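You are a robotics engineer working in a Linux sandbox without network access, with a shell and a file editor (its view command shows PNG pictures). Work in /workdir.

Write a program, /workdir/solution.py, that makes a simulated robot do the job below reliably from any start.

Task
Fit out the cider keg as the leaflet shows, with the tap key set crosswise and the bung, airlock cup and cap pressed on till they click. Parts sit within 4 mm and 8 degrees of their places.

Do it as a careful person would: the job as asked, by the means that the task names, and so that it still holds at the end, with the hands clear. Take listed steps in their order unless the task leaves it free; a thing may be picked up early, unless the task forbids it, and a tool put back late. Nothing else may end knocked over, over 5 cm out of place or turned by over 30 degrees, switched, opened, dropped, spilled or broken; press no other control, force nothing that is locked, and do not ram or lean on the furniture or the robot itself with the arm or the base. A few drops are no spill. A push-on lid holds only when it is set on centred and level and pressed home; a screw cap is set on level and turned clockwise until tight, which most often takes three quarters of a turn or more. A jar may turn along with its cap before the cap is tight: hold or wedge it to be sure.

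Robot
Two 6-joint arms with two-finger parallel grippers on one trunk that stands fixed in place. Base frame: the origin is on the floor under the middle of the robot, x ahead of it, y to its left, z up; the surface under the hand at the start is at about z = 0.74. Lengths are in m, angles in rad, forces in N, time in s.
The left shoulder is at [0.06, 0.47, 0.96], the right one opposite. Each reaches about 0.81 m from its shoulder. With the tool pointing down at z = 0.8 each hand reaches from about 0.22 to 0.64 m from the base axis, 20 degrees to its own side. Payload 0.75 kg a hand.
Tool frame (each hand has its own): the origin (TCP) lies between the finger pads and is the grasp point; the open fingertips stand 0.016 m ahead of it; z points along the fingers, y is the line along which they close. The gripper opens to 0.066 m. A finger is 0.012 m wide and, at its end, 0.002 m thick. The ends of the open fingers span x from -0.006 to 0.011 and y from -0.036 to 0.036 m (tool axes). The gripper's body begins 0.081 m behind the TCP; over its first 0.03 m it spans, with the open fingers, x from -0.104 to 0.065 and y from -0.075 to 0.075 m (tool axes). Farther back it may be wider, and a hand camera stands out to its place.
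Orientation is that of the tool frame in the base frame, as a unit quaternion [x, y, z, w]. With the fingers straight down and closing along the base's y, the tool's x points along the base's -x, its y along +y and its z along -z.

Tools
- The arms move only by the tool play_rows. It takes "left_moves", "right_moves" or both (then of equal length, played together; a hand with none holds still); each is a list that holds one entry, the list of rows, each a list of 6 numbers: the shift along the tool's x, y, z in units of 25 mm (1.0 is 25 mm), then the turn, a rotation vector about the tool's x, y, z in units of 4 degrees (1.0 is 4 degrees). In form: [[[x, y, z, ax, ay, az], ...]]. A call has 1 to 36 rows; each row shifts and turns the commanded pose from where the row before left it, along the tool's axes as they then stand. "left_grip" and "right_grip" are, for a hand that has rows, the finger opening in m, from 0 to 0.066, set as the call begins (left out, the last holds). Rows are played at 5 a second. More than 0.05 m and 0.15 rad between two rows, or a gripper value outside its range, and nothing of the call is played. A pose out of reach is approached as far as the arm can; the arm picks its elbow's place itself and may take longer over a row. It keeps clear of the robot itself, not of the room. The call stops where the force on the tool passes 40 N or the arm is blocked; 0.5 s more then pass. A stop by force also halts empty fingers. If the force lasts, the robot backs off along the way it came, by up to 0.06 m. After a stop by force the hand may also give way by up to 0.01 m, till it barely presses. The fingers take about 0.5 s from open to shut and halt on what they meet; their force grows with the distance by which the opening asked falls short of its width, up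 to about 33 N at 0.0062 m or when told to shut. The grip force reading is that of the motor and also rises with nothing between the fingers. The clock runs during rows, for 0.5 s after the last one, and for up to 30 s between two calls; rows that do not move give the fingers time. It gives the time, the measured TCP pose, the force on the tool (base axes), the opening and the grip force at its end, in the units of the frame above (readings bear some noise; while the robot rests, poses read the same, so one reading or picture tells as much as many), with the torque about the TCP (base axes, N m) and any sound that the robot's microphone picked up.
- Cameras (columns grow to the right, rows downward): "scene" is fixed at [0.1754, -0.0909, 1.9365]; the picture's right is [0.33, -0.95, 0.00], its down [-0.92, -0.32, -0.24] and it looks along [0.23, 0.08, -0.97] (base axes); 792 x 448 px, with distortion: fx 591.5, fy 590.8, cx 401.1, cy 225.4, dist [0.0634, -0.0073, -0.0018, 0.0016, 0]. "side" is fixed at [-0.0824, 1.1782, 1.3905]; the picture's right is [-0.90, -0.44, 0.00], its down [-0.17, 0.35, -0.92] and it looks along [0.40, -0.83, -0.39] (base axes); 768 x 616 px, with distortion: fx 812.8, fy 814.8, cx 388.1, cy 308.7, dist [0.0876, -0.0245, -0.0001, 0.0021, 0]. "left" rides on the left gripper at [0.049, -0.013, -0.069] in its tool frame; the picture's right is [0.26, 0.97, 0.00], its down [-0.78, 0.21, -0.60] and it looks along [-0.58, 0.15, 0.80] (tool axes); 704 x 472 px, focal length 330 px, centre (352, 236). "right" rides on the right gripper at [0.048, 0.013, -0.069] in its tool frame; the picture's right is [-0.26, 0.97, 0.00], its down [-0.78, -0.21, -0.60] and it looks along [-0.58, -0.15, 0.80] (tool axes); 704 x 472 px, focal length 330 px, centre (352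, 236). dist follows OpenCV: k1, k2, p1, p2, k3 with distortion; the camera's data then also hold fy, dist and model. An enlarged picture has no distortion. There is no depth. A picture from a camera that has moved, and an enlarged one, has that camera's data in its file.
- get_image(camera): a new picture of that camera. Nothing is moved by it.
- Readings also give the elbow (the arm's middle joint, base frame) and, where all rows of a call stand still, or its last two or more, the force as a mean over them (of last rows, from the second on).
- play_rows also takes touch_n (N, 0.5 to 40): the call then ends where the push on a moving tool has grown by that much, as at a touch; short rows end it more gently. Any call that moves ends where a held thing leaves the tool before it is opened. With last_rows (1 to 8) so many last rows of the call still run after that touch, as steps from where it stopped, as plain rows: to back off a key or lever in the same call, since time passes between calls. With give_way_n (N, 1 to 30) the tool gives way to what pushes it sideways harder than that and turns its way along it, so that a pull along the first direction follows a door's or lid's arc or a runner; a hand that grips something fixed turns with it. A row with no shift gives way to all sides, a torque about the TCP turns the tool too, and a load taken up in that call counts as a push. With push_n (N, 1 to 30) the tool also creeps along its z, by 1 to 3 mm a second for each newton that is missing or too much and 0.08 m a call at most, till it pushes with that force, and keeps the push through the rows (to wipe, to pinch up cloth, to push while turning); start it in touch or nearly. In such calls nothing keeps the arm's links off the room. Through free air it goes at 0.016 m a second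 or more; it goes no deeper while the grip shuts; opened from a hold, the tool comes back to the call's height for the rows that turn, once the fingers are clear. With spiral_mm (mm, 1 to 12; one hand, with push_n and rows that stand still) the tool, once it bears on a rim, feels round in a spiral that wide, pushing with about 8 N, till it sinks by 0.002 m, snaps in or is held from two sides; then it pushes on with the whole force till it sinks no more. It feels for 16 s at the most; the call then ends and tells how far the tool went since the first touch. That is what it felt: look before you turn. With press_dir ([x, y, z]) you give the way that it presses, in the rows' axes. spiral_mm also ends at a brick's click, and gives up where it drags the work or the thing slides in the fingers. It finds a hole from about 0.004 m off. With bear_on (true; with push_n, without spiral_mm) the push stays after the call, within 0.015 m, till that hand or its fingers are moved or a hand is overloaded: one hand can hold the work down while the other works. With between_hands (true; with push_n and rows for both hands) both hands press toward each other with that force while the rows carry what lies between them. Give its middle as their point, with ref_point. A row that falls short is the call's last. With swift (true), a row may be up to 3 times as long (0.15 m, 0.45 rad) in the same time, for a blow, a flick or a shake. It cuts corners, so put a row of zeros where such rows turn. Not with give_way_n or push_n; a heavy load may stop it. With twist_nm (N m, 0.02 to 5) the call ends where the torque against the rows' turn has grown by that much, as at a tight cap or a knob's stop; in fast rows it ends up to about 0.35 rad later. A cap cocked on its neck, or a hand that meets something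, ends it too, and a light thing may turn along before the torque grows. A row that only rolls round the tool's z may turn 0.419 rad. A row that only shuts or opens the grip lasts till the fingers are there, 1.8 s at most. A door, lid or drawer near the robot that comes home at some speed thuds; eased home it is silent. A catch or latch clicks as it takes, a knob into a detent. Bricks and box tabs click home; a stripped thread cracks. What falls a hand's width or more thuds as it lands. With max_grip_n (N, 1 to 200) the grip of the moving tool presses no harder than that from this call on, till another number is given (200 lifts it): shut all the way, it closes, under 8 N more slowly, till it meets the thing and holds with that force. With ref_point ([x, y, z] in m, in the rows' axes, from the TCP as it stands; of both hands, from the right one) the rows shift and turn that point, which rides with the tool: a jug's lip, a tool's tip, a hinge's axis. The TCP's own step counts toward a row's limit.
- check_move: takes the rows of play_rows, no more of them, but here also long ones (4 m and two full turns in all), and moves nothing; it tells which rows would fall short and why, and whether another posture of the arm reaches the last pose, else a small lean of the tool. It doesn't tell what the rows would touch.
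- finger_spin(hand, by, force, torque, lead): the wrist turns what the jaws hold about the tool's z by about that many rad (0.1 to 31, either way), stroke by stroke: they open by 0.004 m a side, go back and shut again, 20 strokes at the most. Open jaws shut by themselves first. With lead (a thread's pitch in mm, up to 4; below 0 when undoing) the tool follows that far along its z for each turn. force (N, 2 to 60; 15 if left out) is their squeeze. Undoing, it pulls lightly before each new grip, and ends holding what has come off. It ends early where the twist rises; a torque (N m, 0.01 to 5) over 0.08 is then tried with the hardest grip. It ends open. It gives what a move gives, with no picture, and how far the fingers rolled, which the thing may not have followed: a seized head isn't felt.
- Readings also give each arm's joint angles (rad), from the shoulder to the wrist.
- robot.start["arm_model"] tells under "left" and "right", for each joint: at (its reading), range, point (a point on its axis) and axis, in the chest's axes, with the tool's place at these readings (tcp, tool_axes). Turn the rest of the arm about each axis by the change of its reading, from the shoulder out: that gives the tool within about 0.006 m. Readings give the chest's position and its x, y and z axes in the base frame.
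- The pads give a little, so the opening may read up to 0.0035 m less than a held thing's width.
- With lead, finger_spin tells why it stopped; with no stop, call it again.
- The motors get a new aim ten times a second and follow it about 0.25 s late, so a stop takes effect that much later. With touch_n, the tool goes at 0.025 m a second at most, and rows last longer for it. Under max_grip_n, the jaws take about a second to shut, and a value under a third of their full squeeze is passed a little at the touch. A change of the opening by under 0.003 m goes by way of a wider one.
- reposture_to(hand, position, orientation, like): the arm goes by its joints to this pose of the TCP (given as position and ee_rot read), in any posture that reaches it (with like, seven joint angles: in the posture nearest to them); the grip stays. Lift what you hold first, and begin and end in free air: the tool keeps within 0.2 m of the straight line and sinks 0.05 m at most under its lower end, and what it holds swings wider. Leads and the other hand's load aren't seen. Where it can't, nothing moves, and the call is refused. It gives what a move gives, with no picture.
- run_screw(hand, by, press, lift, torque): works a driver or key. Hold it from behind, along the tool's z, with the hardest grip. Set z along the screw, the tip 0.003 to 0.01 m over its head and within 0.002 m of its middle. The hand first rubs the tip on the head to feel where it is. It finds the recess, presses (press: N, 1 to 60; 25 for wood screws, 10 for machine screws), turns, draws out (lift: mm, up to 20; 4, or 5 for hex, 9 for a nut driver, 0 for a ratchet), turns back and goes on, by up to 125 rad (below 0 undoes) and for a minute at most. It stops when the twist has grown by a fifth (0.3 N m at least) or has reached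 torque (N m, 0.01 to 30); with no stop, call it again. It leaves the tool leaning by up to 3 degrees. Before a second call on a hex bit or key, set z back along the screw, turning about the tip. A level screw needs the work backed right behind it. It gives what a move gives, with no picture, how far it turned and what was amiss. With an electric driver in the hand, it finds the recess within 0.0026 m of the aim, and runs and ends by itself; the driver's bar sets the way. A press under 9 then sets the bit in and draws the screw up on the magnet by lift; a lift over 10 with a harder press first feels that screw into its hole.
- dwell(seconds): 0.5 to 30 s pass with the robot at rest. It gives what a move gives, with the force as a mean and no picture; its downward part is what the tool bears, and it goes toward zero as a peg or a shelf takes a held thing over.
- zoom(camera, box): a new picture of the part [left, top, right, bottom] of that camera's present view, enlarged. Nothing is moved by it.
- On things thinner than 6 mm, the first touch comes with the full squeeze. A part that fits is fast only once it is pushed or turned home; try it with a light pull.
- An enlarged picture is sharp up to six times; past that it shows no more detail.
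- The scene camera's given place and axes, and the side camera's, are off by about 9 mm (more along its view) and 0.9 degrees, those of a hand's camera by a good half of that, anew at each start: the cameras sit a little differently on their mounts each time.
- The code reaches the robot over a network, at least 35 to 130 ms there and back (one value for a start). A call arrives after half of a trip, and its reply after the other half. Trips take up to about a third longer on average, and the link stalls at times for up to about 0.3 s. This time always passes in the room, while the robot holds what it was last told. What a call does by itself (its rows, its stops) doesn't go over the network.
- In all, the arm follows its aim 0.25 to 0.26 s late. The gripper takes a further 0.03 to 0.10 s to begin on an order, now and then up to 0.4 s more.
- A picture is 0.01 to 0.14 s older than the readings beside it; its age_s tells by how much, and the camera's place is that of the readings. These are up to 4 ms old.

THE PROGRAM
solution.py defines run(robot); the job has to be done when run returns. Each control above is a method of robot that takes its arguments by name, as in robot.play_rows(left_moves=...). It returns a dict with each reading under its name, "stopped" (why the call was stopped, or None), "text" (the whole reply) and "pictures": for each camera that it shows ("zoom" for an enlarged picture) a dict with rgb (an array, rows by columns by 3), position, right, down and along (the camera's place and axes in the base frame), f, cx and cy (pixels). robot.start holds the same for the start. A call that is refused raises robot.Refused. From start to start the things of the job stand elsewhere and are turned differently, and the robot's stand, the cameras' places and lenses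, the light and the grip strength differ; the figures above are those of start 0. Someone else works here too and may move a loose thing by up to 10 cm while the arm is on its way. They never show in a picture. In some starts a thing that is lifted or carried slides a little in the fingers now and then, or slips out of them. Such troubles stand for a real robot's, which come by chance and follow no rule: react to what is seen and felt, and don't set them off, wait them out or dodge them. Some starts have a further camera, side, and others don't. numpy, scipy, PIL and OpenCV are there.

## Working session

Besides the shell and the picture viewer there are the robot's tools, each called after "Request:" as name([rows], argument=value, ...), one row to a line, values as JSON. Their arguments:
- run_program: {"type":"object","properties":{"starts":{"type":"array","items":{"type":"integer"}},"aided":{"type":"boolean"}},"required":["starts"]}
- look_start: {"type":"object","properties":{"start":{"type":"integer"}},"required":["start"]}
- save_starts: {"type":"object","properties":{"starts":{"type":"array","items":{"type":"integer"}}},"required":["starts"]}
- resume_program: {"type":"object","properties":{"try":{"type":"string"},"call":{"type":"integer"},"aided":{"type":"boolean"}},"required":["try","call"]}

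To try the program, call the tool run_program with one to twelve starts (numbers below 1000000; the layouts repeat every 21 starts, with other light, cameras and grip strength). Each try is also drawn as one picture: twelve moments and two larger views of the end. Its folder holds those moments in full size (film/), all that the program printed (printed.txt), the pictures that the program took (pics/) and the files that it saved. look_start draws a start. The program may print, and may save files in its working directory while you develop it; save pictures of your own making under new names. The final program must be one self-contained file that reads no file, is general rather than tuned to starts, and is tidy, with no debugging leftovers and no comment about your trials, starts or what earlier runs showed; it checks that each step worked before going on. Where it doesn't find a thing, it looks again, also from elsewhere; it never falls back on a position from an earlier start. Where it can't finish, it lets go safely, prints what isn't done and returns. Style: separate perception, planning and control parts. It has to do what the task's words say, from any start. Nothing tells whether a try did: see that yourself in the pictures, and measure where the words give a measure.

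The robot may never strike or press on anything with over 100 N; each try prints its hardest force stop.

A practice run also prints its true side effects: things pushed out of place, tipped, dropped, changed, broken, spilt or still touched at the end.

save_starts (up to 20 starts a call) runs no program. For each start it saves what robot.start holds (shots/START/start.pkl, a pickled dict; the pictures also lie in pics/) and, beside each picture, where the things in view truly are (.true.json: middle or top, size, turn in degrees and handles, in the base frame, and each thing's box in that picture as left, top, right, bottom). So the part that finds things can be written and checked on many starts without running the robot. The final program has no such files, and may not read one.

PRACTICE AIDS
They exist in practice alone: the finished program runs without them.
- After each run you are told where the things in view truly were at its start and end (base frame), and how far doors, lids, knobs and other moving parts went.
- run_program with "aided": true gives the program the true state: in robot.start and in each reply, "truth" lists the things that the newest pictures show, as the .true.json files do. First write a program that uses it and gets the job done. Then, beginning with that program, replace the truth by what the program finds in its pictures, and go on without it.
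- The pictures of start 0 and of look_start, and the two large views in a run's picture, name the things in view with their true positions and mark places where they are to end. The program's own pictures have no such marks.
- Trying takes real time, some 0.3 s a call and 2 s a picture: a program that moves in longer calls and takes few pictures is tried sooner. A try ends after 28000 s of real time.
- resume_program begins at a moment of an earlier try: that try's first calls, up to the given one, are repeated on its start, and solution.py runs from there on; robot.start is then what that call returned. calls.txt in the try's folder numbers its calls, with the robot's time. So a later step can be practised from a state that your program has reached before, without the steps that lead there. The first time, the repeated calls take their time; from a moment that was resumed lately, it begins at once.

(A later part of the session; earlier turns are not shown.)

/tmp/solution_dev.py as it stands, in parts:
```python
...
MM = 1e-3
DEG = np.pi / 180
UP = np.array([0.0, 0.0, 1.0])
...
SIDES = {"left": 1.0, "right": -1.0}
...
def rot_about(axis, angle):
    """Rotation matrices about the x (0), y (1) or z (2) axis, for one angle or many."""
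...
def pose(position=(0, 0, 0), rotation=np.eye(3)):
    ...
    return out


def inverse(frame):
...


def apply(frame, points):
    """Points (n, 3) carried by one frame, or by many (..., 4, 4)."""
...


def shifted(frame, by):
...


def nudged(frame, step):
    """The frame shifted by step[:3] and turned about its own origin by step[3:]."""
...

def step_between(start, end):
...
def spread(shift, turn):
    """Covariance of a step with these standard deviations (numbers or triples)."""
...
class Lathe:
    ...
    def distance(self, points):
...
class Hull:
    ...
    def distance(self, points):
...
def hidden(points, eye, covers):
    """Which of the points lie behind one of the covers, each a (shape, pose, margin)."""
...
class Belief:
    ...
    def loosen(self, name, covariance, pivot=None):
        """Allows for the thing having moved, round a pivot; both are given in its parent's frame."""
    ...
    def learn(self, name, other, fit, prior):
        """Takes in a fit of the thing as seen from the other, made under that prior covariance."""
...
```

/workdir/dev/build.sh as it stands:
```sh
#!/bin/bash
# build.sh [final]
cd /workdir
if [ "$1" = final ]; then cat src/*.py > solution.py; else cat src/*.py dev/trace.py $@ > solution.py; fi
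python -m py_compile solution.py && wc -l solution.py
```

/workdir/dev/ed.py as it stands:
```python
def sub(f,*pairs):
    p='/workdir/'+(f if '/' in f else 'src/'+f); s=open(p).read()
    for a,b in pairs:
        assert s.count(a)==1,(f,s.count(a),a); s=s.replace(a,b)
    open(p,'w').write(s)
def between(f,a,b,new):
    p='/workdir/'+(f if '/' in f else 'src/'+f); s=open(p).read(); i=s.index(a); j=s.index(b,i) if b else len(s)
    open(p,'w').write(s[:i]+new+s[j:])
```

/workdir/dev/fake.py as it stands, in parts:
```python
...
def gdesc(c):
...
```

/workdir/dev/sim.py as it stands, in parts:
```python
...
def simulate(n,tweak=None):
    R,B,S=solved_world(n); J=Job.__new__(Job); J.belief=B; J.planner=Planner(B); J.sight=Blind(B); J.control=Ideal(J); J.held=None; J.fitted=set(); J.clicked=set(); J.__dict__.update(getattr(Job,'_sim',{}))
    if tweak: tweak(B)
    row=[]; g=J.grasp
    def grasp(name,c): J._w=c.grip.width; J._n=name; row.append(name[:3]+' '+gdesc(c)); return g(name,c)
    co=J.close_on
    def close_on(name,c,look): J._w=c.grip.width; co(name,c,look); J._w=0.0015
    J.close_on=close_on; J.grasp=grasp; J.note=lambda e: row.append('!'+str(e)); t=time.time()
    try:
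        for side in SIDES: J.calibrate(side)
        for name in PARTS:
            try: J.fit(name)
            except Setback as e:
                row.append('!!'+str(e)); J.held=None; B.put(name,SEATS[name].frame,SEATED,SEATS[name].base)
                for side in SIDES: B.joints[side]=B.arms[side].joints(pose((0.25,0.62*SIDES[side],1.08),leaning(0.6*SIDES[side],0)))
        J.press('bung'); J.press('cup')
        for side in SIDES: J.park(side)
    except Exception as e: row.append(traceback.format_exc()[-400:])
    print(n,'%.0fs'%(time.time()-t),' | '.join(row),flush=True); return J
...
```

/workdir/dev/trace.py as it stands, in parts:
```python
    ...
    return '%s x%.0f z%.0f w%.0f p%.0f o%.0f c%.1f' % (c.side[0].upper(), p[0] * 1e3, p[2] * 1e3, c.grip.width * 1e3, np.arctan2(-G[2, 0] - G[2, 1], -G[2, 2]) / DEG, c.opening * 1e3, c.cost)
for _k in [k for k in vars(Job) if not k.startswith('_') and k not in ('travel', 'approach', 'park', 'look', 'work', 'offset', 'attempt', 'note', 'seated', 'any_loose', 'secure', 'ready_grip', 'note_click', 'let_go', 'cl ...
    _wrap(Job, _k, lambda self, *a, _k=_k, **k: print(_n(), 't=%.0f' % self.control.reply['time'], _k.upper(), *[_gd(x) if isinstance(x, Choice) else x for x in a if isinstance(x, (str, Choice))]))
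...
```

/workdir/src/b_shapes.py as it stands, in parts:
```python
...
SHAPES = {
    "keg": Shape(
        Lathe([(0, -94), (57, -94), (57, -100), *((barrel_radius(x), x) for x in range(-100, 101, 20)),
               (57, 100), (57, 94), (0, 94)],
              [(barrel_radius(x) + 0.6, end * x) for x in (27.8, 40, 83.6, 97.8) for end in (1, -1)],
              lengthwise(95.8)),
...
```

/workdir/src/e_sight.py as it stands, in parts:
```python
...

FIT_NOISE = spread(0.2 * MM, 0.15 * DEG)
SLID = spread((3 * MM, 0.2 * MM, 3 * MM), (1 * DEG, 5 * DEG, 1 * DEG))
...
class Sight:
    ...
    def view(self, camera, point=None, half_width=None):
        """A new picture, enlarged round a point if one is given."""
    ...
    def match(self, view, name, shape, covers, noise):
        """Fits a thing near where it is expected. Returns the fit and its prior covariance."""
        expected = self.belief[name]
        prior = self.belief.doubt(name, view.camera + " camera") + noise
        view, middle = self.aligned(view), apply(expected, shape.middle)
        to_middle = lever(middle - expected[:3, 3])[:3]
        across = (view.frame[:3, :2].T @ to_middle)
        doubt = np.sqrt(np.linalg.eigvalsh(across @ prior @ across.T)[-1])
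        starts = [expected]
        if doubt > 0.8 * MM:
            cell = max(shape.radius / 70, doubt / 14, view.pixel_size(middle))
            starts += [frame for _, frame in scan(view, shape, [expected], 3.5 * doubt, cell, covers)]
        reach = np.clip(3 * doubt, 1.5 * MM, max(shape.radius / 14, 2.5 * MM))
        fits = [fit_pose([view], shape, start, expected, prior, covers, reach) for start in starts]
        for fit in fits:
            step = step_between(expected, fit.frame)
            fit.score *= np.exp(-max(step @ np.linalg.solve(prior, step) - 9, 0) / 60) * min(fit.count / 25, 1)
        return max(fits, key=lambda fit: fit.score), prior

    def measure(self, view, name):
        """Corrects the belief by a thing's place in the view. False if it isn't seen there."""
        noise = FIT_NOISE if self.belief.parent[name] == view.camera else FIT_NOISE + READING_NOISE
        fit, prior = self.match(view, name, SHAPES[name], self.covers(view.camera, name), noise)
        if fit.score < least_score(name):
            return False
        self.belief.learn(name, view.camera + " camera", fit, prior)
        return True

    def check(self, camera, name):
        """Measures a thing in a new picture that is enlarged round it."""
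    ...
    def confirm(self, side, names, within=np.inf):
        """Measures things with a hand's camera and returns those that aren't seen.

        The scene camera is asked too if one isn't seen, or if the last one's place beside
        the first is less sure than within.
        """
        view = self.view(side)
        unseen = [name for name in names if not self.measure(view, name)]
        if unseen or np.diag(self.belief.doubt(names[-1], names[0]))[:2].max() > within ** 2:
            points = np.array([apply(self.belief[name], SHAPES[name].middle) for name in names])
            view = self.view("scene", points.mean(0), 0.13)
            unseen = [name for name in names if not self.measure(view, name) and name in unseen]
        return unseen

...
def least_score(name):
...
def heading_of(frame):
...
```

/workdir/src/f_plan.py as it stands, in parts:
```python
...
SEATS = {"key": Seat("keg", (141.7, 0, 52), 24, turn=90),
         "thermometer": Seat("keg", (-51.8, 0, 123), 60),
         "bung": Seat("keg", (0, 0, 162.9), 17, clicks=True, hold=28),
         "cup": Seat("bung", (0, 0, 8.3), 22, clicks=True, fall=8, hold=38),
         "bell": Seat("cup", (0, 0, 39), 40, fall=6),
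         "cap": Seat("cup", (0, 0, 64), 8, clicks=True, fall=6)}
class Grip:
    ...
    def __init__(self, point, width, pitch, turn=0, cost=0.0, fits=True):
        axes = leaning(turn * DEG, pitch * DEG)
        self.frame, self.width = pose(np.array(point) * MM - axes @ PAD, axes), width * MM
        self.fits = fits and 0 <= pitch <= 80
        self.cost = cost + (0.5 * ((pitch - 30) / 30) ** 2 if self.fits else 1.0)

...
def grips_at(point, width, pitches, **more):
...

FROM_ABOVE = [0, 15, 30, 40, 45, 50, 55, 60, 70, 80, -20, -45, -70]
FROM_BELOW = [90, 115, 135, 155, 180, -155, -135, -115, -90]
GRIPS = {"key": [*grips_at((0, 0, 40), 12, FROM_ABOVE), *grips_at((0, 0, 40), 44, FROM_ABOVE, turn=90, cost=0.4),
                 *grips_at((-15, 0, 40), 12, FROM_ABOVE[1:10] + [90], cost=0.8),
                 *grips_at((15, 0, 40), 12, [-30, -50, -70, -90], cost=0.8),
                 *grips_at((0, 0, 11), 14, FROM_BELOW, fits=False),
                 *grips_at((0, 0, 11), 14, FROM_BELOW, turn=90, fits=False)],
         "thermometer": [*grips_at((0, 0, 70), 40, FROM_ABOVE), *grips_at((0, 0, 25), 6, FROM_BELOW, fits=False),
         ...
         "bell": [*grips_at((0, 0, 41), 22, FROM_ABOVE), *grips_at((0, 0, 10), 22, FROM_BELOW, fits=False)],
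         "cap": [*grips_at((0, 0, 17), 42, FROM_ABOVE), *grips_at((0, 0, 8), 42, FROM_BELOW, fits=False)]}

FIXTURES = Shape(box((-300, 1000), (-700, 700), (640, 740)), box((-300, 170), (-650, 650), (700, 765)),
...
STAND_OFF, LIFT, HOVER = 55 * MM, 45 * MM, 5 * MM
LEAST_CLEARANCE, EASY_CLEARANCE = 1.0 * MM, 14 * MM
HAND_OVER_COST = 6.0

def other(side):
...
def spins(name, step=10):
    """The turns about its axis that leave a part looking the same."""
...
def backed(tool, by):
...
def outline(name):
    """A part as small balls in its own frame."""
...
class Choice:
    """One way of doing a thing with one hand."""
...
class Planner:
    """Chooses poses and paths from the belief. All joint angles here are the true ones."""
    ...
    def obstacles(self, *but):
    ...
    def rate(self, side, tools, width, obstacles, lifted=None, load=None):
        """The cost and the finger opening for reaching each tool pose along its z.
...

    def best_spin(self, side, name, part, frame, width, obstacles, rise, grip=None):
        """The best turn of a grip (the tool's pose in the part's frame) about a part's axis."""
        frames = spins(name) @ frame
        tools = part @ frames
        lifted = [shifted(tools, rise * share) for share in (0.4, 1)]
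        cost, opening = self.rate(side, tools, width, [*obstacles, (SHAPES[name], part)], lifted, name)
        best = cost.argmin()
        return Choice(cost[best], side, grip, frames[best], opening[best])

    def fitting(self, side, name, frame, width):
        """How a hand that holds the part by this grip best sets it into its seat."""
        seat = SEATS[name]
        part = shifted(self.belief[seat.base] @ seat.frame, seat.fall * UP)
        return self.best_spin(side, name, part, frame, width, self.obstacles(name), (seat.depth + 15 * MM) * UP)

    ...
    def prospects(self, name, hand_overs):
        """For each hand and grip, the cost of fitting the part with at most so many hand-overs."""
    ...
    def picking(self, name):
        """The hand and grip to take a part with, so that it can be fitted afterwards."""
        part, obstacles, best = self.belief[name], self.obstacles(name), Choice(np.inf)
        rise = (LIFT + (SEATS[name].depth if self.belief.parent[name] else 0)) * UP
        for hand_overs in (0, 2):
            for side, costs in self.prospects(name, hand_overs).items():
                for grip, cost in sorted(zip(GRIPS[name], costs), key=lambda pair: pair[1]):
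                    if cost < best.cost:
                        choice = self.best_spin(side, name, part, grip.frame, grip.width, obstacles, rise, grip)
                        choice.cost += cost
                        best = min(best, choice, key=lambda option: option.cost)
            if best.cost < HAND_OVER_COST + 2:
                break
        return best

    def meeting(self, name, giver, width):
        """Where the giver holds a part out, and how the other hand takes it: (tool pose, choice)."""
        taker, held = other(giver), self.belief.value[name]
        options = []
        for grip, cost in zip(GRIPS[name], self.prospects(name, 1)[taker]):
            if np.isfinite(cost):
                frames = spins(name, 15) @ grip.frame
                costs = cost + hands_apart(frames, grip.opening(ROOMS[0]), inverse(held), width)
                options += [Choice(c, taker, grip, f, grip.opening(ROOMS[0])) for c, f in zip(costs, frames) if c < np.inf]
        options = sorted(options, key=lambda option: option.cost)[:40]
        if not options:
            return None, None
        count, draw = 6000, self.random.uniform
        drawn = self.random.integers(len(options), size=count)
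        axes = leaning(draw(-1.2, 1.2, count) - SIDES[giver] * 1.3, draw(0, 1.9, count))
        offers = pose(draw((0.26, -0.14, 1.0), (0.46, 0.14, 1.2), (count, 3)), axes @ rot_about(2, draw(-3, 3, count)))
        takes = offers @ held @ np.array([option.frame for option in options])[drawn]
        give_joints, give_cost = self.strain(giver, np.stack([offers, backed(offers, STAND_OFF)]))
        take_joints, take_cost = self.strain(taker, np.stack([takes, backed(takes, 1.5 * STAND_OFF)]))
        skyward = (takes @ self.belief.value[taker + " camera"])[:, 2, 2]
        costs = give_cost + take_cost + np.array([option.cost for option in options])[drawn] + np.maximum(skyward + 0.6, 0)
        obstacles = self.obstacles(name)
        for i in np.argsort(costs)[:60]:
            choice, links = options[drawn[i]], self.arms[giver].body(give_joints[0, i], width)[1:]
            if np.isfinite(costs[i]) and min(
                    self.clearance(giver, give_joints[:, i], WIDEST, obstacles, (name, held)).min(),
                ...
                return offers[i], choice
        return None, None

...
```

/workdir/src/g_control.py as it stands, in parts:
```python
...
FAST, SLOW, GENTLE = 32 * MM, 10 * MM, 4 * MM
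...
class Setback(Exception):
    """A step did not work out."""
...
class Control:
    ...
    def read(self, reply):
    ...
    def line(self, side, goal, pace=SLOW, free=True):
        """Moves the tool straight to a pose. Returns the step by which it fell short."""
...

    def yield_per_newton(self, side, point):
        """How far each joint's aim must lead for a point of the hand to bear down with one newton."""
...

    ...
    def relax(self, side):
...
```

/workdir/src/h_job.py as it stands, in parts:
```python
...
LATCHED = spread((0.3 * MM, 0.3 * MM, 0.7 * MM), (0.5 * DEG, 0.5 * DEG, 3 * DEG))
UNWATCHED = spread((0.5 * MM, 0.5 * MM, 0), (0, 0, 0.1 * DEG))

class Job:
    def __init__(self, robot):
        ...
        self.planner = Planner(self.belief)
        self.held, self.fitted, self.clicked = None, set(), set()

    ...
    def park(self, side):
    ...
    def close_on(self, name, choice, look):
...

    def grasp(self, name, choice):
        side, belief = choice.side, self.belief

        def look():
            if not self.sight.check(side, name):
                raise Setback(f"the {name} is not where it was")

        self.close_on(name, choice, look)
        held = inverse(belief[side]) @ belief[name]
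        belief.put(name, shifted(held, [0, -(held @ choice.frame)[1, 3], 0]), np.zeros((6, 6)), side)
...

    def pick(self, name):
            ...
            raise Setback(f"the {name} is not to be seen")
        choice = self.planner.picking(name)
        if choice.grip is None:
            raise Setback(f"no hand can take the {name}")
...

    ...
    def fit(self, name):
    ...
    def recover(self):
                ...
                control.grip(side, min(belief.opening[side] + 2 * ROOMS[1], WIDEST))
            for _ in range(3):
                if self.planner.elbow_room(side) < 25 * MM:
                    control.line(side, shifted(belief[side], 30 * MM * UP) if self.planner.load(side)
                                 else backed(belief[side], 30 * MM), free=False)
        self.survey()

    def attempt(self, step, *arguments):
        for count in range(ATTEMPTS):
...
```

```bash
cd /workdir && python - <<'EOF'
exec(open('/workdir/dev/ed.py').read())
sub('f_plan.py',
("self.fits = fits and 0 <= pitch <= 80","self.fits = fits and 0 <= pitch <= 90"),
("FROM_ABOVE = [0, 15, 30, 40, 45, 50, 55, 60, 70, 80, -20, -45, -70]","FROM_ABOVE = [0, 15, 30, 40, 45, 50, 55, 60, 70, 80, 90, -20, -45, -70]"),
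("FROM_ABOVE[1:10] + [90]","FROM_ABOVE[1:11]"),
("""*grips_at((0, 0, 8), 42, FROM_BELOW, fits=False)]}
""","""*grips_at((0, 0, 8), 42, FROM_BELOW, fits=False)],
         "keg": grips_at((0, 0, 180), 43.8, FROM_ABOVE[:9])}

# The small moves that may bring a part's place within reach, each in the thing's own frame.
TURNS = {"key": pose(rotation=rot_about(2, np.array([-25, 25, -45, 45, -70, 70]) * DEG)),
         "keg": np.array([pose(np.r_[shift, 0] * MM, rot_about(2, turn * DEG))
                          for shift in ((0, 0), (-25, 0), (0, 25), (0, -25), (25, 0)) for turn in (-15, 15, -21, 21, 0)])}
"""),
("HAND_OVER_COST = 6.0","HAND_OVER_COST, TURN_COST = 6.0, 4.0"),
("""    def best_spin(self, side, name, part, frame, width, obstacles, rise, grip=None):
        \"\"\"The best turn of a grip (the tool's pose in the part's frame) about a part's axis.\"\"\"
        frames = spins(name) @ frame
        tools = part @ frames
        lifted = [shifted(tools, rise * share) for share in (0.4, 1)]
        cost, opening = self.rate(side, tools, width, [*obstacles, (SHAPES[name], part)], lifted, name)
""","""    def best_spin(self, side, name, part, goal, frame, width, obstacles, grip=None):
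        \"\"\"The best turn of a grip (the tool's pose in the part's frame) for moving a part to a goal.\"\"\"
        frames = spins(name) @ frame
        lifted = [nudged(part, share * step_between(part, goal)) @ frames for share in (0.4, 1)]
        cost, opening = self.rate(side, part @ frames, width, [*obstacles, (SHAPES[name], part)], lifted, name)
"""),
("return self.best_spin(side, name, part, frame, width, self.obstacles(name), (seat.depth + 15 * MM) * UP)",
 "over = shifted(part, (seat.depth + 15 * MM) * UP)\n        return self.best_spin(side, name, part, over, frame, width, self.obstacles(name))"),
("""        rise = (LIFT + (SEATS[name].depth if self.belief.parent[name] else 0)) * UP
        for hand_overs in (0, 2):""","""        over = shifted(part, (LIFT + (SEATS[name].depth if self.belief.parent[name] else 0)) * UP)
        for hand_overs in (0, 3):"""),
("self.best_spin(side, name, part, grip.frame, grip.width, obstacles, rise, grip)","self.best_spin(side, name, part, over, grip.frame, grip.width, obstacles, grip)"),
("self.prospects(name, 1)[taker]","self.prospects(name, 2)[taker]"),
("""    def meeting(self, name, giver, width):""","""    def turning(self, name, goal):
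        \"\"\"The hand and grip that turn the keg on the table, or the key in its hole, to a pose.\"\"\"
        part, belief, best = self.belief[name], self.belief, Choice(np.inf)
        ways = inverse(np.array([nudged(part, share * step_between(part, goal)) for share in (0, 0.5, 1)]))
        for thing in SHAPES:
            if name == "keg" and thing != name and thing in belief and belief.parent[thing] != name:
                gaps = SHAPES[name].distance(apply(ways @ belief[thing], outline(thing)[:, :3]), 0.05).min(1)
                if gaps.min() < min(gaps[0], 12 * MM):
                    return best
        for side, grip in itertools.product(SIDES, GRIPS[name]):
            if grip.fits:
                choice = self.best_spin(side, name, part, goal, grip.frame, grip.width, self.obstacles(name), grip)
                choice.cost += grip.cost
                best = min(best, choice, key=lambda option: option.cost)
        return best

    def rearranging(self, name, keg_home):
        \"\"\"A turn that spares hand-overs or brings a part's place in reach: (thing, pose, choice) or None.\"\"\"
        belief, best, options = self.belief, None, []
        least = self.picking(name).cost - TURN_COST
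        if name == "key" and belief.parent[name] == "tall block" and HAND_OVER_COST < least + TURN_COST < np.inf:
            options += [("key", belief["key"] @ turn) for turn in TURNS["key"]]
        if least == np.inf and not ("bung" in belief and belief.parent["bung"] == "keg"):
            options += [("keg", keg_home @ turn) for turn in TURNS["keg"]]
        for thing, goal in options:
            supposed = copy.copy(belief)
            supposed.value = {**belief.value, thing: inverse(belief[belief.parent[thing]]) @ goal}
            choice = self.turning(thing, goal)
            cost = 0.5 * choice.cost + 40 * np.linalg.norm((goal - belief[thing])[:3, 3])
            if cost < least:
                cost += Planner(supposed).picking(name).cost
            if cost < least:
                least, best = cost, (thing, goal, choice)
        return best

    def meeting(self, name, giver, width):"""))
sub('g_control.py',("""    def yield_per_newton(self""","""    def drag(self, side, goal):
        \"\"\"Moves a heavy thing; the hand aims past the goal by as much as it lags.\"\"\"
        lag = np.zeros(6)
        for _ in range(3):
            self.line(side, nudged(goal, lag), GENTLE, free=False)
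            short = step_between(self.belief[side], goal)
            if np.linalg.norm(short[:2]) < 6 * MM and abs(short[5]) < 2 * DEG:
                break
            lag += 0.8 * short * [1, 1, 0, 0, 0, 1]

    def yield_per_newton(self"""))
sub('h_job.py',
("self.held, self.fitted, self.clicked = None, set(), set()","self.held, self.keg_home, self.fitted, self.clicked = None, None, set(), set()"),
("UNWATCHED = ","TURNED = spread((3 * MM, 3 * MM, 0), (0, 0, 4 * DEG))\nUNWATCHED = "),
("""    def grasp(self, name, choice):
        side, belief = choice.side, self.belief

        def look():
            if not self.sight.check(side, name):
                raise Setback(f"the {name} is not where it was")

        self.close_on(name, choice, look)
""","""    def glance(self, side, name):
        if self.sight.check(side, name) is False:
            raise Setback(f"the {name} is not where it was")

    def turn(self, name, goal, choice):
        \"\"\"Turns the keg on the table, or the key in its hole, and lets it go.\"\"\"
        side, belief, control = choice.side, self.belief, self.control
        motion = inverse(belief[name]) @ goal
        self.park(other(side))
        self.close_on(name, choice, lambda: self.glance(side, name))
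        if name == "keg" and self.keg_home is None:
            self.keg_home = belief[name]
        held = inverse(belief[name]) @ belief[side]
        belief.loosen(name, TURNED)
        control.drag(side, belief[name] @ motion @ held)
        control.relax(side)
        motion = inverse(belief[name]) @ belief[side] @ inverse(held)
        belief.value[name] = belief.value[name] @ pose(motion[:3, 3] * [1, 1, 0], rot_about(2, heading_of(motion)))
        control.grip(side, choice.opening)
        self.glance(side, name)
        control.line(side, backed(belief[side], STAND_OFF))
        self.glance(side, name)

    def grasp(self, name, choice):
        side, belief = choice.side, self.belief
        self.close_on(name, choice, lambda: self.glance(side, name))
"""),
("""        choice = self.planner.picking(name)
""","""        for _ in range(3):
            turn = self.planner.rearranging(name, self.belief["keg"] if self.keg_home is None else self.keg_home)
            if turn is None:
                break
            self.turn(*turn)
        choice = self.planner.picking(name)
"""))
sub('e_sight.py',
("""        \"\"\"Corrects the belief by a thing's place in the view. False if it isn't seen there.\"\"\"""",
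 """        \"\"\"Corrects the belief by a thing's place in the view. False if it isn't there, None if it is hidden.\"\"\""""),
("""        if fit.score < least_score(name):
            return False
        self.belief.learn(name, view.camera + " camera", fit, prior)
        return True

    def check""","""        if fit.score < least_score(name):
            return None if fit.count < ENOUGH_EDGES else False
        self.belief.learn(name, view.camera + " camera", fit, prior)
        return True

    def check"""),
("min(fit.count / 25, 1)","min(fit.count / ENOUGH_EDGES, 1)"),
("FIT_NOISE = ","ENOUGH_EDGES = 25\nFIT_NOISE = "),
("returns those that aren't seen.","returns those that aren't there."),
("""        unseen = [name for name in names if not self.measure(view, name)]
        if unseen or np""","""        found = {name: [self.measure(view, name)] for name in names}
        if not all(map(any, found.values())) or np"""),
("""            unseen = [name for name in names if not self.measure(view, name) and name in unseen]
        return unseen""","""            for name in names:
                found[name].append(self.measure(view, name))
        return [name for name in names if False in found[name] and True not in found[name]]"""))
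sub('dev/sim.py',("J.held=None; J.fitted","J.held=J.keg_home=None; J.fitted"),
("    co=J.close_on\n","""    co=J.close_on; tu=J.turn
    def turn(name,goal,c): m=inverse(B[name])@goal; row.append('TURN %s %s %.0f %s'%(name,m[:2,3]*1e3,heading_of(m)/DEG,gdesc(c))); tu(name,goal,c)
    J.turn=turn
"""))
sub('dev/trace.py',("'let_go', 'close_on')","'let_go', 'close_on', 'glance')"))
EOF
cat > dev/simall.sh <<'EOF'
cd /workdir; (python dev/sim.py "[n for n in ${1:-range(21)}][0::2]" > /tmp/a.txt 2>&1 & python dev/sim.py "[n for n in ${1:-range(21)}][1::2]" > /tmp/b.txt 2>&1; wait); cat /tmp/a.txt /tmp/b.txt | sort -n | sed 's/ o[0-9]* / /g; s/ x0 / /g' | cut -c1-${2:-330}
EOF
bash dev/simall.sh "[1,4,5,8,9,11,13,14,15,16,17,19]"
```

```text
1 13s key L z40 w44 p15 c7.6 | the L z70 w40 p40 c0.9 | bun L z30 w36 p30 c0.6 | cup L z58 w36 p40 c5.4 | bel R z41 w22 p40 c0.7 | cap R z17 w42 p40 c0.7
4 17s key L x-15 z40 w12 p40 c10.9 | key R x-15 z40 w12 p60 c3.5 | the L z25 w6 p180 c7.2 | the R z70 w40 p30 c0.1 | bun L z30 w36 p30 c1.4 | cup R z58 w36 p30 c0.3 | bel R z41 w22 p40 c1.3 | cap R z17 w42 p30 c0.7
5 12s TURN key [0. 0.] 25 L z40 w44 p45 c2.2 | key L x-15 z40 w12 p45 c3.8 | the L z25 w6 p180 c7.2 | the R z70 w40 p30 c0.1 | bun L z30 w36 p30 c0.5 | cup R z58 w36 p30 c0.3 | bel L z41 w22 p30 c0.7 | cap R z17 w42 p30 c0.7
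8 8s key L x15 z40 w12 p-30 c12.3 | key R x-15 z40 w12 p40 c4.0 | the L z25 w6 p155 c7.5 | the R z70 w40 p45 c0.3 | bun L z30 w36 p40 c0.6 | cup R z58 w36 p40 c0.5 | bel R z41 w22 p45 c0.8 | cap R z17 w42 p40 c0.8
9 14s TURN keg [0. 0.] 21 L z180 w44 p30 c0.5 | key L x-15 z40 w12 p40 c4.2 | the L z25 w6 p155 c8.5 | the R z70 w40 p55 c1.5 | bun L z30 w36 p30 c0.4 | cup L z58 w36 p30 c0.3 | bel L z41 w22 p45 c1.9 | cap R z17 w42 p15 c9.3 | cap L z17 w42 p90 c2.7
11 13s TURN keg [0. 0.] 21 L z180 w44 p30 c0.6 | key L x-15 z40 w12 p45 c4.8 | the L z25 w6 p180 c7.2 | the R z70 w40 p40 c0.2 | bun L z30 w36 p30 c0.5 | cup R z58 w36 p45 c0.5 | bel R z41 w22 p45 c0.9 | cap R z17 w42 p45 c1.1
13 8s key L x-15 z40 w12 p45 c12.4 | key R x-15 z40 w12 p60 c3.8 | the L z25 w6 p180 c8.2 | the R z70 w40 p60 c1.2 | bun R z30 w36 p45 c0.8 | cup R z58 w36 p50 c0.7 | bel R z41 w22 p50 c1.1 | cap R z17 w42 p50 c1.0
14 6s key L z40 w44 p-0 c1.8 | the L z70 w40 p70 c3.9 | bun L z30 w36 p30 c0.5 | cup L z58 w36 p30 c0.3 | bel L z41 w22 p45 c1.9 | cap R z17 w42 p55 c2.3
15 10s TURN key [0. 0.] 25 L z40 w44 p45 c2.1 | key L x-15 z40 w12 p40 c11.3 | key R x-15 z40 w12 p60 c3.8 | the L z25 w6 p180 c7.4 | the R z70 w40 p45 c0.3 | bun L z30 w36 p50 c2.0 | cup R z58 w36 p40 c0.4 | bel R z41 w22 p45 c0.8 | cap R z17 w42 p40 c0.7
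16 8s TURN key [0. 0.] -25 L z40 w44 p30 c1.5 | key L x-15 z40 w12 p50 c4.6 | the L z25 w6 p180 c7.1 | the R z70 w40 p30 c0.1 | bun L z30 w36 p40 c1.5 | cup R z58 w36 p30 c0.3 | bel R z41 w22 p30 c0.7 | cap R z17 w42 p30 c0.6
17 8s key L z40 w44 p15 c14.2 | key R x-15 z40 w12 p90 c6.7 | the L z25 w6 p180 c7.7 | the R z70 w40 p50 c0.7 | bun R z30 w36 p40 c1.5 | cup R z58 w36 p45 c0.6 | bel R z41 w22 p45 c0.9 | cap R z17 w42 p45 c0.8
19 8s key L x-15 z40 w12 p40 c16.5 | key R x-15 z40 w12 p60 c9.1 | the L z25 w6 p-135 c7.7 | the R z70 w40 p40 c0.2 | bun L z30 w36 p30 c0.5 | cup R z58 w36 p40 c0.8 | bel R z41 w22 p45 c0.8 | cap R z17 w42 p45 c0.8
```

```bash
cd /workdir && python - <<'EOF'
exec(open('/workdir/dev/ed.py').read())
sub('f_plan.py',
("HAND_OVER_COST, TURN_COST = 6.0, 4.0","HAND_OVER_COST, TURN_COST = 6.0, 1.0"),
("""        if name == "key" and belief.parent[name] == "tall block" and HAND_OVER_COST < least + TURN_COST < np.inf:
            options += [("key", belief["key"] @ turn) for turn in TURNS["key"]]
        if least == np.inf and not ("bung" in belief and belief.parent["bung"] == "keg"):
            options += [("keg", keg_home @ turn) for turn in TURNS["keg"]]
""","""        if min(map(min, self.prospects(name, 0).values())) > HAND_OVER_COST:
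            if "bung" not in belief or belief.parent["bung"] != "keg":
                options = [("keg", keg_home @ turn) for turn in TURNS["keg"]]
        elif belief.parent[name] == "tall block" and least > HAND_OVER_COST - TURN_COST:
            options = [(name, belief[name] @ turn) for turn in TURNS[name]]
"""))
EOF
bash dev/simall.sh "[1,4,6,8,10,13,17,19]" 150; dev/build.sh
```

```text
1 15s TURN key [0. 0.] 45 L z40 w44 p30 c1.2 | key L x-15 z40 w12 p40 c4.2 | the L z70 w40 p40 c0.9 | bun L z30 w36 p30 c0.6 | cup L z58 w36 p40 c5.4 
4 18s key L x-15 z40 w12 p40 c10.9 | key R x-15 z40 w12 p60 c3.5 | the L z25 w6 p180 c7.2 | the R z70 w40 p30 c0.1 | bun L z30 w36 p30 c1.4 | cup R z5
6 18s TURN key [0. 0.] -70 L z40 w12 p15 c0.8 | key L x-15 z40 w12 p60 c9.4 | the L z25 w6 p180 c7.2 | the R z70 w40 p30 c0.1 | bun L z30 w36 p30 c0.8
8 10s key L x15 z40 w12 p-30 c12.3 | key R x-15 z40 w12 p40 c4.0 | the L z25 w6 p155 c7.5 | the R z70 w40 p45 c0.3 | bun L z30 w36 p40 c0.6 | cup R z5
10 9s TURN key [0. 0.] -25 L z40 w12 p45 c1.9 | key L z40 w44 p50 c3.1 | the L z25 w6 p180 c7.2 | the R z70 w40 p30 c0.1 | bun R z30 w36 p40 c1.3 | cu
13 9s key L x-15 z40 w12 p45 c12.4 | key R x-15 z40 w12 p60 c3.8 | the L z25 w6 p180 c8.2 | the R z70 w40 p60 c1.2 | bun R z30 w36 p45 c0.8 | cup R z5
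17 12s TURN key [0. 0.] -70 L z40 w44 p30 c1.5 | key L x-15 z40 w12 p40 c10.8 | key R x-15 z40 w12 p60 c3.4 | the L z25 w6 p180 c7.7 | the R z70 w40 p
19 17s TURN keg [0. 0.] 21 L z180 w44 p30 c0.5 | key L x-15 z40 w12 p50 c4.5 | the L z25 w6 p-135 c7.6 | the R z70 w40 p30 c0.2 | bun L z30 w36 p30 c0
2027 solution.py
```

Request:
run_program(starts=[9,11,19,1,4,5,6,8,10,13,15,17])

```text
start 9: the program ran to its end; ended at 321 s after 205 calls; force stops 0; side effects: none; picture: runs/029_start9/film.png
truly, at the start (base frame, m): oak keg middle [0.577, 0.142, 0.831], turned 2.0 degrees; tap key middle [0.53, 0.333, 0.811], turned -117.0 degrees; dial thermometer middle [0.359, 0.506, 0.778], turned 151.0 degrees; airlock bell middle [0.501, -0.039, 0.763], turned 63.0 degrees; bored bung middle [0.355, 0.013, 0.755], turned 81.0 degrees; airlock cup middle [0.428, -0.029, 0.779], turned 54.0 degrees; airlock cap middle [0.435, -0.299, 0.753], turned 154.0 degrees; low fitting block middle [0.54, -0.2, 0.754], turned -90.0 degrees; tall fitting block middle [0.545, 0.363, 0.776], turned -117.0 degrees
truly, at the end (base frame, m): oak keg middle [0.577, 0.141, 0.831], turned 3.0 degrees; tap key middle [0.53, 0.333, 0.811], turned -117.0 degrees; dial thermometer middle [0.359, 0.506, 0.778], turned 151.0 degrees; airlock bell middle [0.501, -0.039, 0.763], turned 63.0 degrees; bored bung middle [0.355, 0.013, 0.755], turned 81.0 degrees; airlock cup middle [0.428, -0.029, 0.779], turned 54.0 degrees; airlock cap middle [0.435, -0.299, 0.753], turned 154.0 degrees; tall fitting block middle [0.545, 0.363, 0.776], turned -117.0 degrees; low fitting block middle [0.54, -0.2, 0.754], turned -90.0 degrees; leaflet middle [0.767, -0.193, 0.873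], turned -97.0 degrees
#54 SETBACK the keg is not where it was
#84 SETBACK the keg is not where it was
#114 SETBACK the keg is not where it was
#145 SETBACK the keg is not where it was
#175 SETBACK the keg is not where it was
#205 SETBACK the keg is not where it was
#205 tempt(self.fit, name)
    ~~~~~~~~~~~~^^^^^^^^^^^^^^^^
  File "solution.py", line 1903, in attempt
    raise Setback("it failed")
<run_path>.Setback: it failed

real 356 s cpu 61 s calls 205 pics 110

start 11: the program ran to its end; ended at 87 s after 101 calls; force stops 0; side effects: none; picture: runs/029_start11/film.png
truly, at the start (base frame, m): oak keg middle [0.526, 0.03, 0.831], turned -3.0 degrees; tap key middle [0.617, 0.168, 0.811], turned -90.0 degrees; dial thermometer middle [0.581, 0.508, 0.778], turned 136.0 degrees; airlock bell middle [0.395, -0.352, 0.763], turned -71.0 degrees; bored bung middle [0.392, 0.164, 0.755], turned -124.0 degrees; airlock cup middle [0.44, -0.11, 0.779], turned -145.0 degrees; airlock cap middle [0.283, -0.284, 0.753], turned 48.0 degrees; low fitting block middle [0.54, -0.2, 0.754], turned -90.0 degrees; tall fitting block middle [0.617, 0.201, 0.776], turned -90.0 degrees
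truly, at the end (base frame, m): oak keg middle [0.526, 0.03, 0.831], turned -3.0 degrees; tap key middle [0.617, 0.168, 0.811], turned -90.0 degrees; dial thermometer middle [0.581, 0.508, 0.778], turned 136.0 degrees; airlock bell middle [0.395, -0.352, 0.763], turned -71.0 degrees; bored bung middle [0.392, 0.164, 0.755], turned -124.0 degrees; airlock cup middle [0.44, -0.11, 0.779], turned -145.0 degrees; airlock cap middle [0.283, -0.284, 0.753], turned 48.0 degrees; tall fitting block middle [0.617, 0.201, 0.776], turned -90.0 degrees
#16 SETBACK the keg is not where it was
#33 SETBACK the keg is not where it was
#50 SETBACK the keg is not where it was
#67 SETBACK the keg is not where it was
#84 SETBACK the keg is not where it was
#101 SETBACK the keg is not where it was
#101 alibrate, side)
    ~~~~~~~~~~~~^^^^^^^^^^^^^^^^^^^^^^
  File "solution.py", line 1903, in attempt
    raise Setback("it failed")
<run_path>.Setback: it failed

real 138 s cpu 10 s calls 101 pics 78

start 19: the program ran to its end; ended at 416 s after 284 calls; force stops 0; side effects: none; picture: runs/029_start19/film.png
truly, at the start (base frame, m): oak keg middle [0.503, 0.04, 0.831], turned -13.0 degrees; tap key middle [0.576, 0.255, 0.811], turned -67.0 degrees; dial thermometer middle [0.7, 0.395, 0.778], turned -25.0 degrees; airlock bell middle [0.595, -0.326, 0.763], turned -19.0 degrees; bored bung middle [0.455, 0.212, 0.755], turned 16.0 degrees; airlock cup middle [0.641, -0.112, 0.779], turned -137.0 degrees; airlock cap middle [0.525, -0.328, 0.753], turned 72.0 degrees; low fitting block middle [0.54, -0.2, 0.754], turned -90.0 degrees
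truly, at the end (base frame, m): oak keg middle [0.431, 0.104, 0.831], turned -6.0 degrees; tap key middle [0.545, 0.093, 0.815], turned -95.0 degrees; dial thermometer middle [0.352, 0.111, 0.901], turned 80.0 degrees; airlock bell middle [0.403, 0.108, 0.973], turned 79.0 degrees; bored bung middle [0.404, 0.107, 0.918], turned 69.0 degrees; airlock cup middle [0.404, 0.107, 0.951], turned -103.0 degrees; airlock cap middle [0.404, 0.107, 0.989], turned 48.0 degrees
#44 SETBACK the keg is not where it was
real 453 s cpu 39 s calls 284 pics 116

start 1: the program ran to its end; ended at 230 s after 170 calls; force stops 0; side effects: none; picture: runs/029_start1/film.png
truly, at the start (base frame, m): oak keg middle [0.389, 0.052, 0.831], turned -133.0 degrees; tap key middle [0.619, 0.217, 0.811], turned -115.0 degrees; dial thermometer middle [0.656, 0.155, 0.778], turned 153.0 degrees; airlock bell middle [0.573, -0.348, 0.763], turned 146.0 degrees; bored bung middle [0.393, 0.358, 0.755], turned 50.0 degrees; airlock cup middle [0.626, 0.025, 0.779], turned -132.0 degrees; airlock cap middle [0.457, -0.339, 0.753], turned -56.0 degrees; low fitting block middle [0.54, -0.2, 0.754], turned -90.0 degrees
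truly, at the end (base frame, m): oak keg middle [0.389, 0.052, 0.831], turned -133.0 degrees; tap key middle [0.31, -0.031, 0.815], turned -44.0 degrees; dial thermometer middle [0.704, 0.245, 0.778], turned 173.0 degrees; airlock bell middle [0.573, -0.348, 0.763], turned 146.0 degrees; bored bung middle [0.393, 0.358, 0.755], turned 50.0 degrees; airlock cup middle [0.626, 0.025, 0.779], turned -132.0 degrees; airlock cap middle [0.457, -0.339, 0.753], turned -56.0 degrees
#106 SETBACK the thermometer is not where it was
#122 SETBACK no hand can take the thermometer
#134 SETBACK no hand can take the thermometer
#146 SETBACK no hand can take the thermometer
#158 SETBACK no hand can take the thermometer
#170 SETBACK no hand can take the thermometer
#170 tempt(self.fit, name)
    ~~~~~~~~~~~~^^^^^^^^^^^^^^^^
  File "solution.py", line 1903, in attempt
    raise Setback("it failed")
<run_path>.Setback: it failed

real 271 s cpu 33 s calls 170 pics 96

start 4: the program ran to its end; ended at 111 s after 109 calls; force stops 0; side effects: none; picture: runs/029_start4/film.png
truly, at the start (base frame, m): oak keg middle [0.421, -0.026, 0.831], turned -13.0 degrees; tap key middle [0.536, 0.133, 0.811], turned -88.0 degrees; dial thermometer middle [0.347, 0.213, 0.778], turned 114.0 degrees; airlock bell middle [0.638, -0.097, 0.763], turned 5.0 degrees; bored bung middle [0.69, 0.22, 0.755], turned 104.0 degrees; airlock cup middle [0.592, -0.393, 0.779], turned -5.0 degrees; airlock cap middle [0.403, -0.236, 0.753], turned -53.0 degrees
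truly, at the end (base frame, m): oak keg middle [0.421, -0.026, 0.831], turned -13.0 degrees; tap key middle [0.536, 0.133, 0.811], turned -88.0 degrees; dial thermometer middle [0.347, 0.213, 0.778], turned 114.0 degrees; airlock bell middle [0.638, -0.097, 0.763], turned 5.0 degrees; bored bung middle [0.69, 0.22, 0.755], turned 104.0 degrees; airlock cup middle [0.592, -0.393, 0.779], turned -5.0 degrees; airlock cap middle [0.403, -0.236, 0.753], turned -53.0 degrees; tall fitting block middle [0.535, 0.166, 0.776], turned -88.0 degrees
#24 SETBACK the keg is not where it was
#41 SETBACK the keg is not where it was
#58 SETBACK the keg is not where it was
#75 SETBACK the keg is not where it was
#92 SETBACK the keg is not where it was
#109 SETBACK the keg is not where it was
#109 alibrate, side)
    ~~~~~~~~~~~~^^^^^^^^^^^^^^^^^^^^^^
  File "solution.py", line 1903, in attempt
    raise Setback("it failed")
<run_path>.Setback: it failed

real 158 s cpu 11 s calls 109 pics 82

start 5: the program ran to its end; ended at 463 s after 328 calls; force stops 0; side effects: none; picture: runs/029_start5/film.png
truly, at the start (base frame, m): oak keg middle [0.37, -0.064, 0.831], turned 3.0 degrees; tap key middle [0.626, 0.135, 0.811], turned -93.0 degrees; dial thermometer middle [0.343, 0.226, 0.778], turned -76.0 degrees; airlock bell middle [0.501, 0.127, 0.763], turned -32.0 degrees; bored bung middle [0.473, 0.281, 0.755], turned -10.0 degrees; airlock cup middle [0.494, -0.185, 0.779], turned 8.0 degrees; airlock cap middle [0.372, -0.249, 0.753], turned 27.0 degrees
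truly, at the end (base frame, m): oak keg middle [0.37, -0.063, 0.831], turned 3.0 degrees; tap key middle [0.484, -0.057, 0.815], turned -87.0 degrees; dial thermometer middle [0.291, -0.068, 0.901], turned -102.0 degrees; airlock bell middle [0.344, -0.062, 0.973], turned -20.0 degrees; bored bung middle [0.342, -0.065, 0.918], turned -76.0 degrees; airlock cup middle [0.342, -0.065, 0.951], turned -23.0 degrees; airlock cap middle [0.342, -0.065, 0.989], turned -39.0 degrees
#238 SETBACK the bell doesn't sit right
#260 SETBACK the fingers missed the bell
real 483 s cpu 36 s calls 328 pics 126

start 6: the program ran to its end; ended at 107 s after 113 calls; force stops 0; side effects: none; picture: runs/029_start6/film.png
truly, at the start (base frame, m): oak keg middle [0.383, -0.084, 0.831], turned -6.0 degrees; tap key middle [0.546, 0.287, 0.811], turned -74.0 degrees; dial thermometer middle [0.365, 0.322, 0.778], turned -133.0 degrees; airlock bell middle [0.589, -0.106, 0.763], turned -64.0 degrees; bored bung middle [0.601, 0.108, 0.755], turned 83.0 degrees; airlock cup middle [0.585, -0.417, 0.779], turned 128.0 degrees; airlock cap middle [0.411, -0.267, 0.753], turned 26.0 degrees; low fitting block middle [0.54, -0.25, 0.754], turned -90.0 degrees
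truly, at the end (base frame, m): oak keg middle [0.383, -0.084, 0.831], turned -6.0 degrees; tap key middle [0.546, 0.287, 0.811], turned -74.0 degrees; dial thermometer middle [0.365, 0.322, 0.778], turned -133.0 degrees; airlock bell middle [0.589, -0.106, 0.763], turned -64.0 degrees; bored bung middle [0.601, 0.108, 0.755], turned 83.0 degrees; airlock cup middle [0.585, -0.417, 0.779], turned 128.0 degrees; airlock cap middle [0.411, -0.267, 0.753], turned 26.0 degrees; low fitting block middle [0.54, -0.25, 0.754], turned -90.0 degrees
#28 SETBACK the keg is not where it was
#45 SETBACK the keg is not where it was
#62 SETBACK the keg is not where it was
#79 SETBACK the keg is not where it was
#96 SETBACK the keg is not where it was
#113 SETBACK the keg is not where it was
#113 alibrate, side)
    ~~~~~~~~~~~~^^^^^^^^^^^^^^^^^^^^^^
  File "solution.py", line 1903, in attempt
    raise Setback("it failed")
<run_path>.Setback: it failed

real 157 s cpu 11 s calls 113 pics 84

start 8: the program ran to its end; ended at 146 s after 134 calls; force stops 0; side effects: none; picture: runs/029_start8/film.png
truly, at the start (base frame, m): oak keg middle [0.543, -0.035, 0.831], turned -66.0 degrees; tap key middle [0.535, 0.296, 0.811], turned -80.0 degrees; dial thermometer middle [0.461, 0.334, 0.778], turned 132.0 degrees; airlock bell middle [0.517, -0.291, 0.763], turned -22.0 degrees; bored bung middle [0.293, 0.251, 0.755], turned -171.0 degrees; airlock cup middle [0.343, -0.269, 0.779], turned 78.0 degrees; airlock cap middle [0.411, -0.258, 0.753], turned 58.0 degrees; tall fitting block middle [0.529, 0.329, 0.776], turned -80.0 degrees; low fitting block middle [0.59, -0.25, 0.754], turned -90.0 degrees
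truly, at the end (base frame, m): oak keg middle [0.625, -0.063, 0.831], turned -68.0 degrees; tap key middle [0.535, 0.296, 0.811], turned -80.0 degrees; dial thermometer middle [0.461, 0.334, 0.778], turned 132.0 degrees; airlock bell middle [0.517, -0.291, 0.763], turned -22.0 degrees; bored bung middle [0.293, 0.251, 0.755], turned -171.0 degrees; airlock cup middle [0.343, -0.269, 0.779], turned 78.0 degrees; airlock cap middle [0.411, -0.258, 0.753], turned 58.0 degrees; low fitting block middle [0.59, -0.25, 0.754], turned -90.0 degrees
#18 SETBACK the keg is not where it was
#49 SETBACK the keg is not where it was
#66 SETBACK the keg is not where it was
#83 SETBACK the keg is not where it was
#100 SETBACK the keg is not where it was
#117 SETBACK the keg is not where it was
#134 SETBACK the keg is not where it was
#134 alibrate, side)
    ~~~~~~~~~~~~^^^^^^^^^^^^^^^^^^^^^^
  File "solution.py", line 1903, in attempt
    raise Setback("it failed")
<run_path>.Setback: it failed

real 197 s cpu 13 s calls 134 pics 99

start 10: the program ran to its end; ended at 461 s after 316 calls; force stops 0; side effects: none; picture: runs/029_start10/film.png
truly, at the start (base frame, m): oak keg middle [0.563, -0.198, 0.831], turned 111.0 degrees; tap key middle [0.636, 0.114, 0.811], turned -54.0 degrees; dial thermometer middle [0.34, 0.253, 0.778], turned -49.0 degrees; airlock bell middle [0.281, -0.212, 0.763], turned -13.0 degrees; bored bung middle [0.337, 0.148, 0.755], turned 55.0 degrees; airlock cup middle [0.376, -0.217, 0.779], turned 63.0 degrees; airlock cap middle [0.299, -0.331, 0.753], turned -130.0 degrees; low fitting block middle [0.54, -0.4, 0.754], turned -90.0 degrees; tall fitting block middle [0.616, 0.14, 0.776], turned -54.0 degrees
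truly, at the end (base frame, m): oak keg middle [0.563, -0.198, 0.831], turned 111.0 degrees; tap key middle [0.522, -0.09, 0.815], turned -161.0 degrees; dial thermometer middle [0.592, -0.272, 0.901], turned 149.0 degrees; airlock bell middle [0.573, -0.224, 0.973], turned 33.0 degrees; bored bung middle [0.573, -0.223, 0.918], turned 91.0 degrees; airlock cup middle [0.573, -0.223, 0.951], turned 121.0 degrees; airlock cap middle [0.573, -0.223, 0.989], turned 129.0 degrees
real 491 s cpu 30 s calls 316 pics 104

start 13: the program ran to its end; ended at 509 s after 358 calls; force stops 0; side effects: none; picture: runs/029_start13/film.png
truly, at the start (base frame, m): oak keg middle [0.587, -0.047, 0.831], turned -87.0 degrees; tap key middle [0.633, 0.181, 0.811], turned -91.0 degrees; dial thermometer middle [0.43, 0.421, 0.778], turned -91.0 degrees; airlock bell middle [0.455, -0.353, 0.763], turned -5.0 degrees; bored bung middle [0.313, 0.032, 0.755], turned 154.0 degrees; airlock cup middle [0.466, -0.068, 0.779], turned -3.0 degrees; airlock cap middle [0.45, -0.225, 0.753], turned 49.0 degrees; low fitting block middle [0.59, -0.25, 0.754], turned -90.0 degrees; tall fitting block middle [0.634, 0.214, 0.776], turned -91.0 degrees
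truly, at the end (base frame, m): oak keg middle [0.587, -0.047, 0.831], turned -87.0 degrees; tap key middle [0.592, -0.161, 0.815], turned -177.0 degrees; dial thermometer middle [0.582, 0.032, 0.901], turned -54.0 degrees; airlock bell middle [0.586, -0.02, 0.973], turned 112.0 degrees; bored bung middle [0.585, -0.02, 0.918], turned 95.0 degrees; airlock cup middle [0.585, -0.02, 0.951], turned 51.0 degrees; airlock cap middle [0.585, -0.02, 0.99], turned -10.0 degrees
#105 SETBACK the thermometer is not where it was
#176 SETBACK the right hand is held up
real 540 s cpu 37 s calls 358 pics 138

start 15: the program ran to its end; ended at 139 s after 125 calls; force stops 0; side effects: none; picture: runs/029_start15/film.png
truly, at the start (base frame, m): oak keg middle [0.559, -0.077, 0.831], turned -86.0 degrees; tap key middle [0.659, 0.202, 0.811], turned -87.0 degrees; dial thermometer middle [0.537, 0.411, 0.778], turned -67.0 degrees; airlock bell middle [0.477, -0.415, 0.763], turned 63.0 degrees; bored bung middle [0.512, 0.114, 0.755], turned 107.0 degrees; airlock cup middle [0.404, -0.064, 0.779], turned -95.0 degrees; airlock cap middle [0.484, -0.322, 0.753], turned -92.0 degrees; low fitting block middle [0.59, -0.3, 0.754], turned -90.0 degrees
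truly, at the end (base frame, m): oak keg middle [0.559, -0.077, 0.831], turned -86.0 degrees; tap key middle [0.659, 0.202, 0.811], turned -87.0 degrees; dial thermometer middle [0.537, 0.411, 0.778], turned -67.0 degrees; airlock bell middle [0.477, -0.415, 0.763], turned 63.0 degrees; bored bung middle [0.512, 0.114, 0.755], turned 107.0 degrees; airlock cup middle [0.404, -0.064, 0.779], turned -95.0 degrees; airlock cap middle [0.484, -0.322, 0.753], turned -92.0 degrees; low fitting block middle [0.59, -0.3, 0.754], turned -90.0 degrees
#40 SETBACK the keg is not where it was
#57 SETBACK the keg is not where it was
#74 SETBACK the keg is not where it was
#91 SETBACK the keg is not where it was
#108 SETBACK the keg is not where it was
#125 SETBACK the keg is not where it was
#125 alibrate, side)
    ~~~~~~~~~~~~^^^^^^^^^^^^^^^^^^^^^^
  File "solution.py", line 1903, in attempt
    raise Setback("it failed")
<run_path>.Setback: it failed

real 178 s cpu 13 s calls 125 pics 92

start 17: the program ran to its end; ended at 534 s after 347 calls; force stops 0; side effects: none; picture: runs/029_start17/film.png
truly, at the start (base frame, m): oak keg middle [0.553, -0.054, 0.831], turned -102.0 degrees; tap key middle [0.602, 0.168, 0.811], turned -104.0 degrees; dial thermometer middle [0.548, 0.364, 0.778], turned -24.0 degrees; airlock bell middle [0.4, -0.085, 0.763], turned -156.0 degrees; bored bung middle [0.363, 0.164, 0.755], turned 159.0 degrees; airlock cup middle [0.324, -0.34, 0.779], turned 164.0 degrees; airlock cap middle [0.302, -0.199, 0.753], turned -76.0 degrees; low fitting block middle [0.54, -0.25, 0.754], turned -90.0 degrees
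truly, at the end (base frame, m): oak keg middle [0.552, -0.054, 0.831], turned -103.0 degrees; tap key middle [0.527, -0.167, 0.815], turned -12.0 degrees; dial thermometer middle [0.57, 0.023, 0.901], turned -54.0 degrees; airlock bell middle [0.558, -0.029, 0.973], turned -108.0 degrees; bored bung middle [0.558, -0.028, 0.918], turned 140.0 degrees; airlock cup middle [0.558, -0.028, 0.951], turned 84.0 degrees; airlock cap middle [0.558, -0.028, 0.989], turned 17.0 degrees
real 577 s cpu 36 s calls 347 pics 121
```

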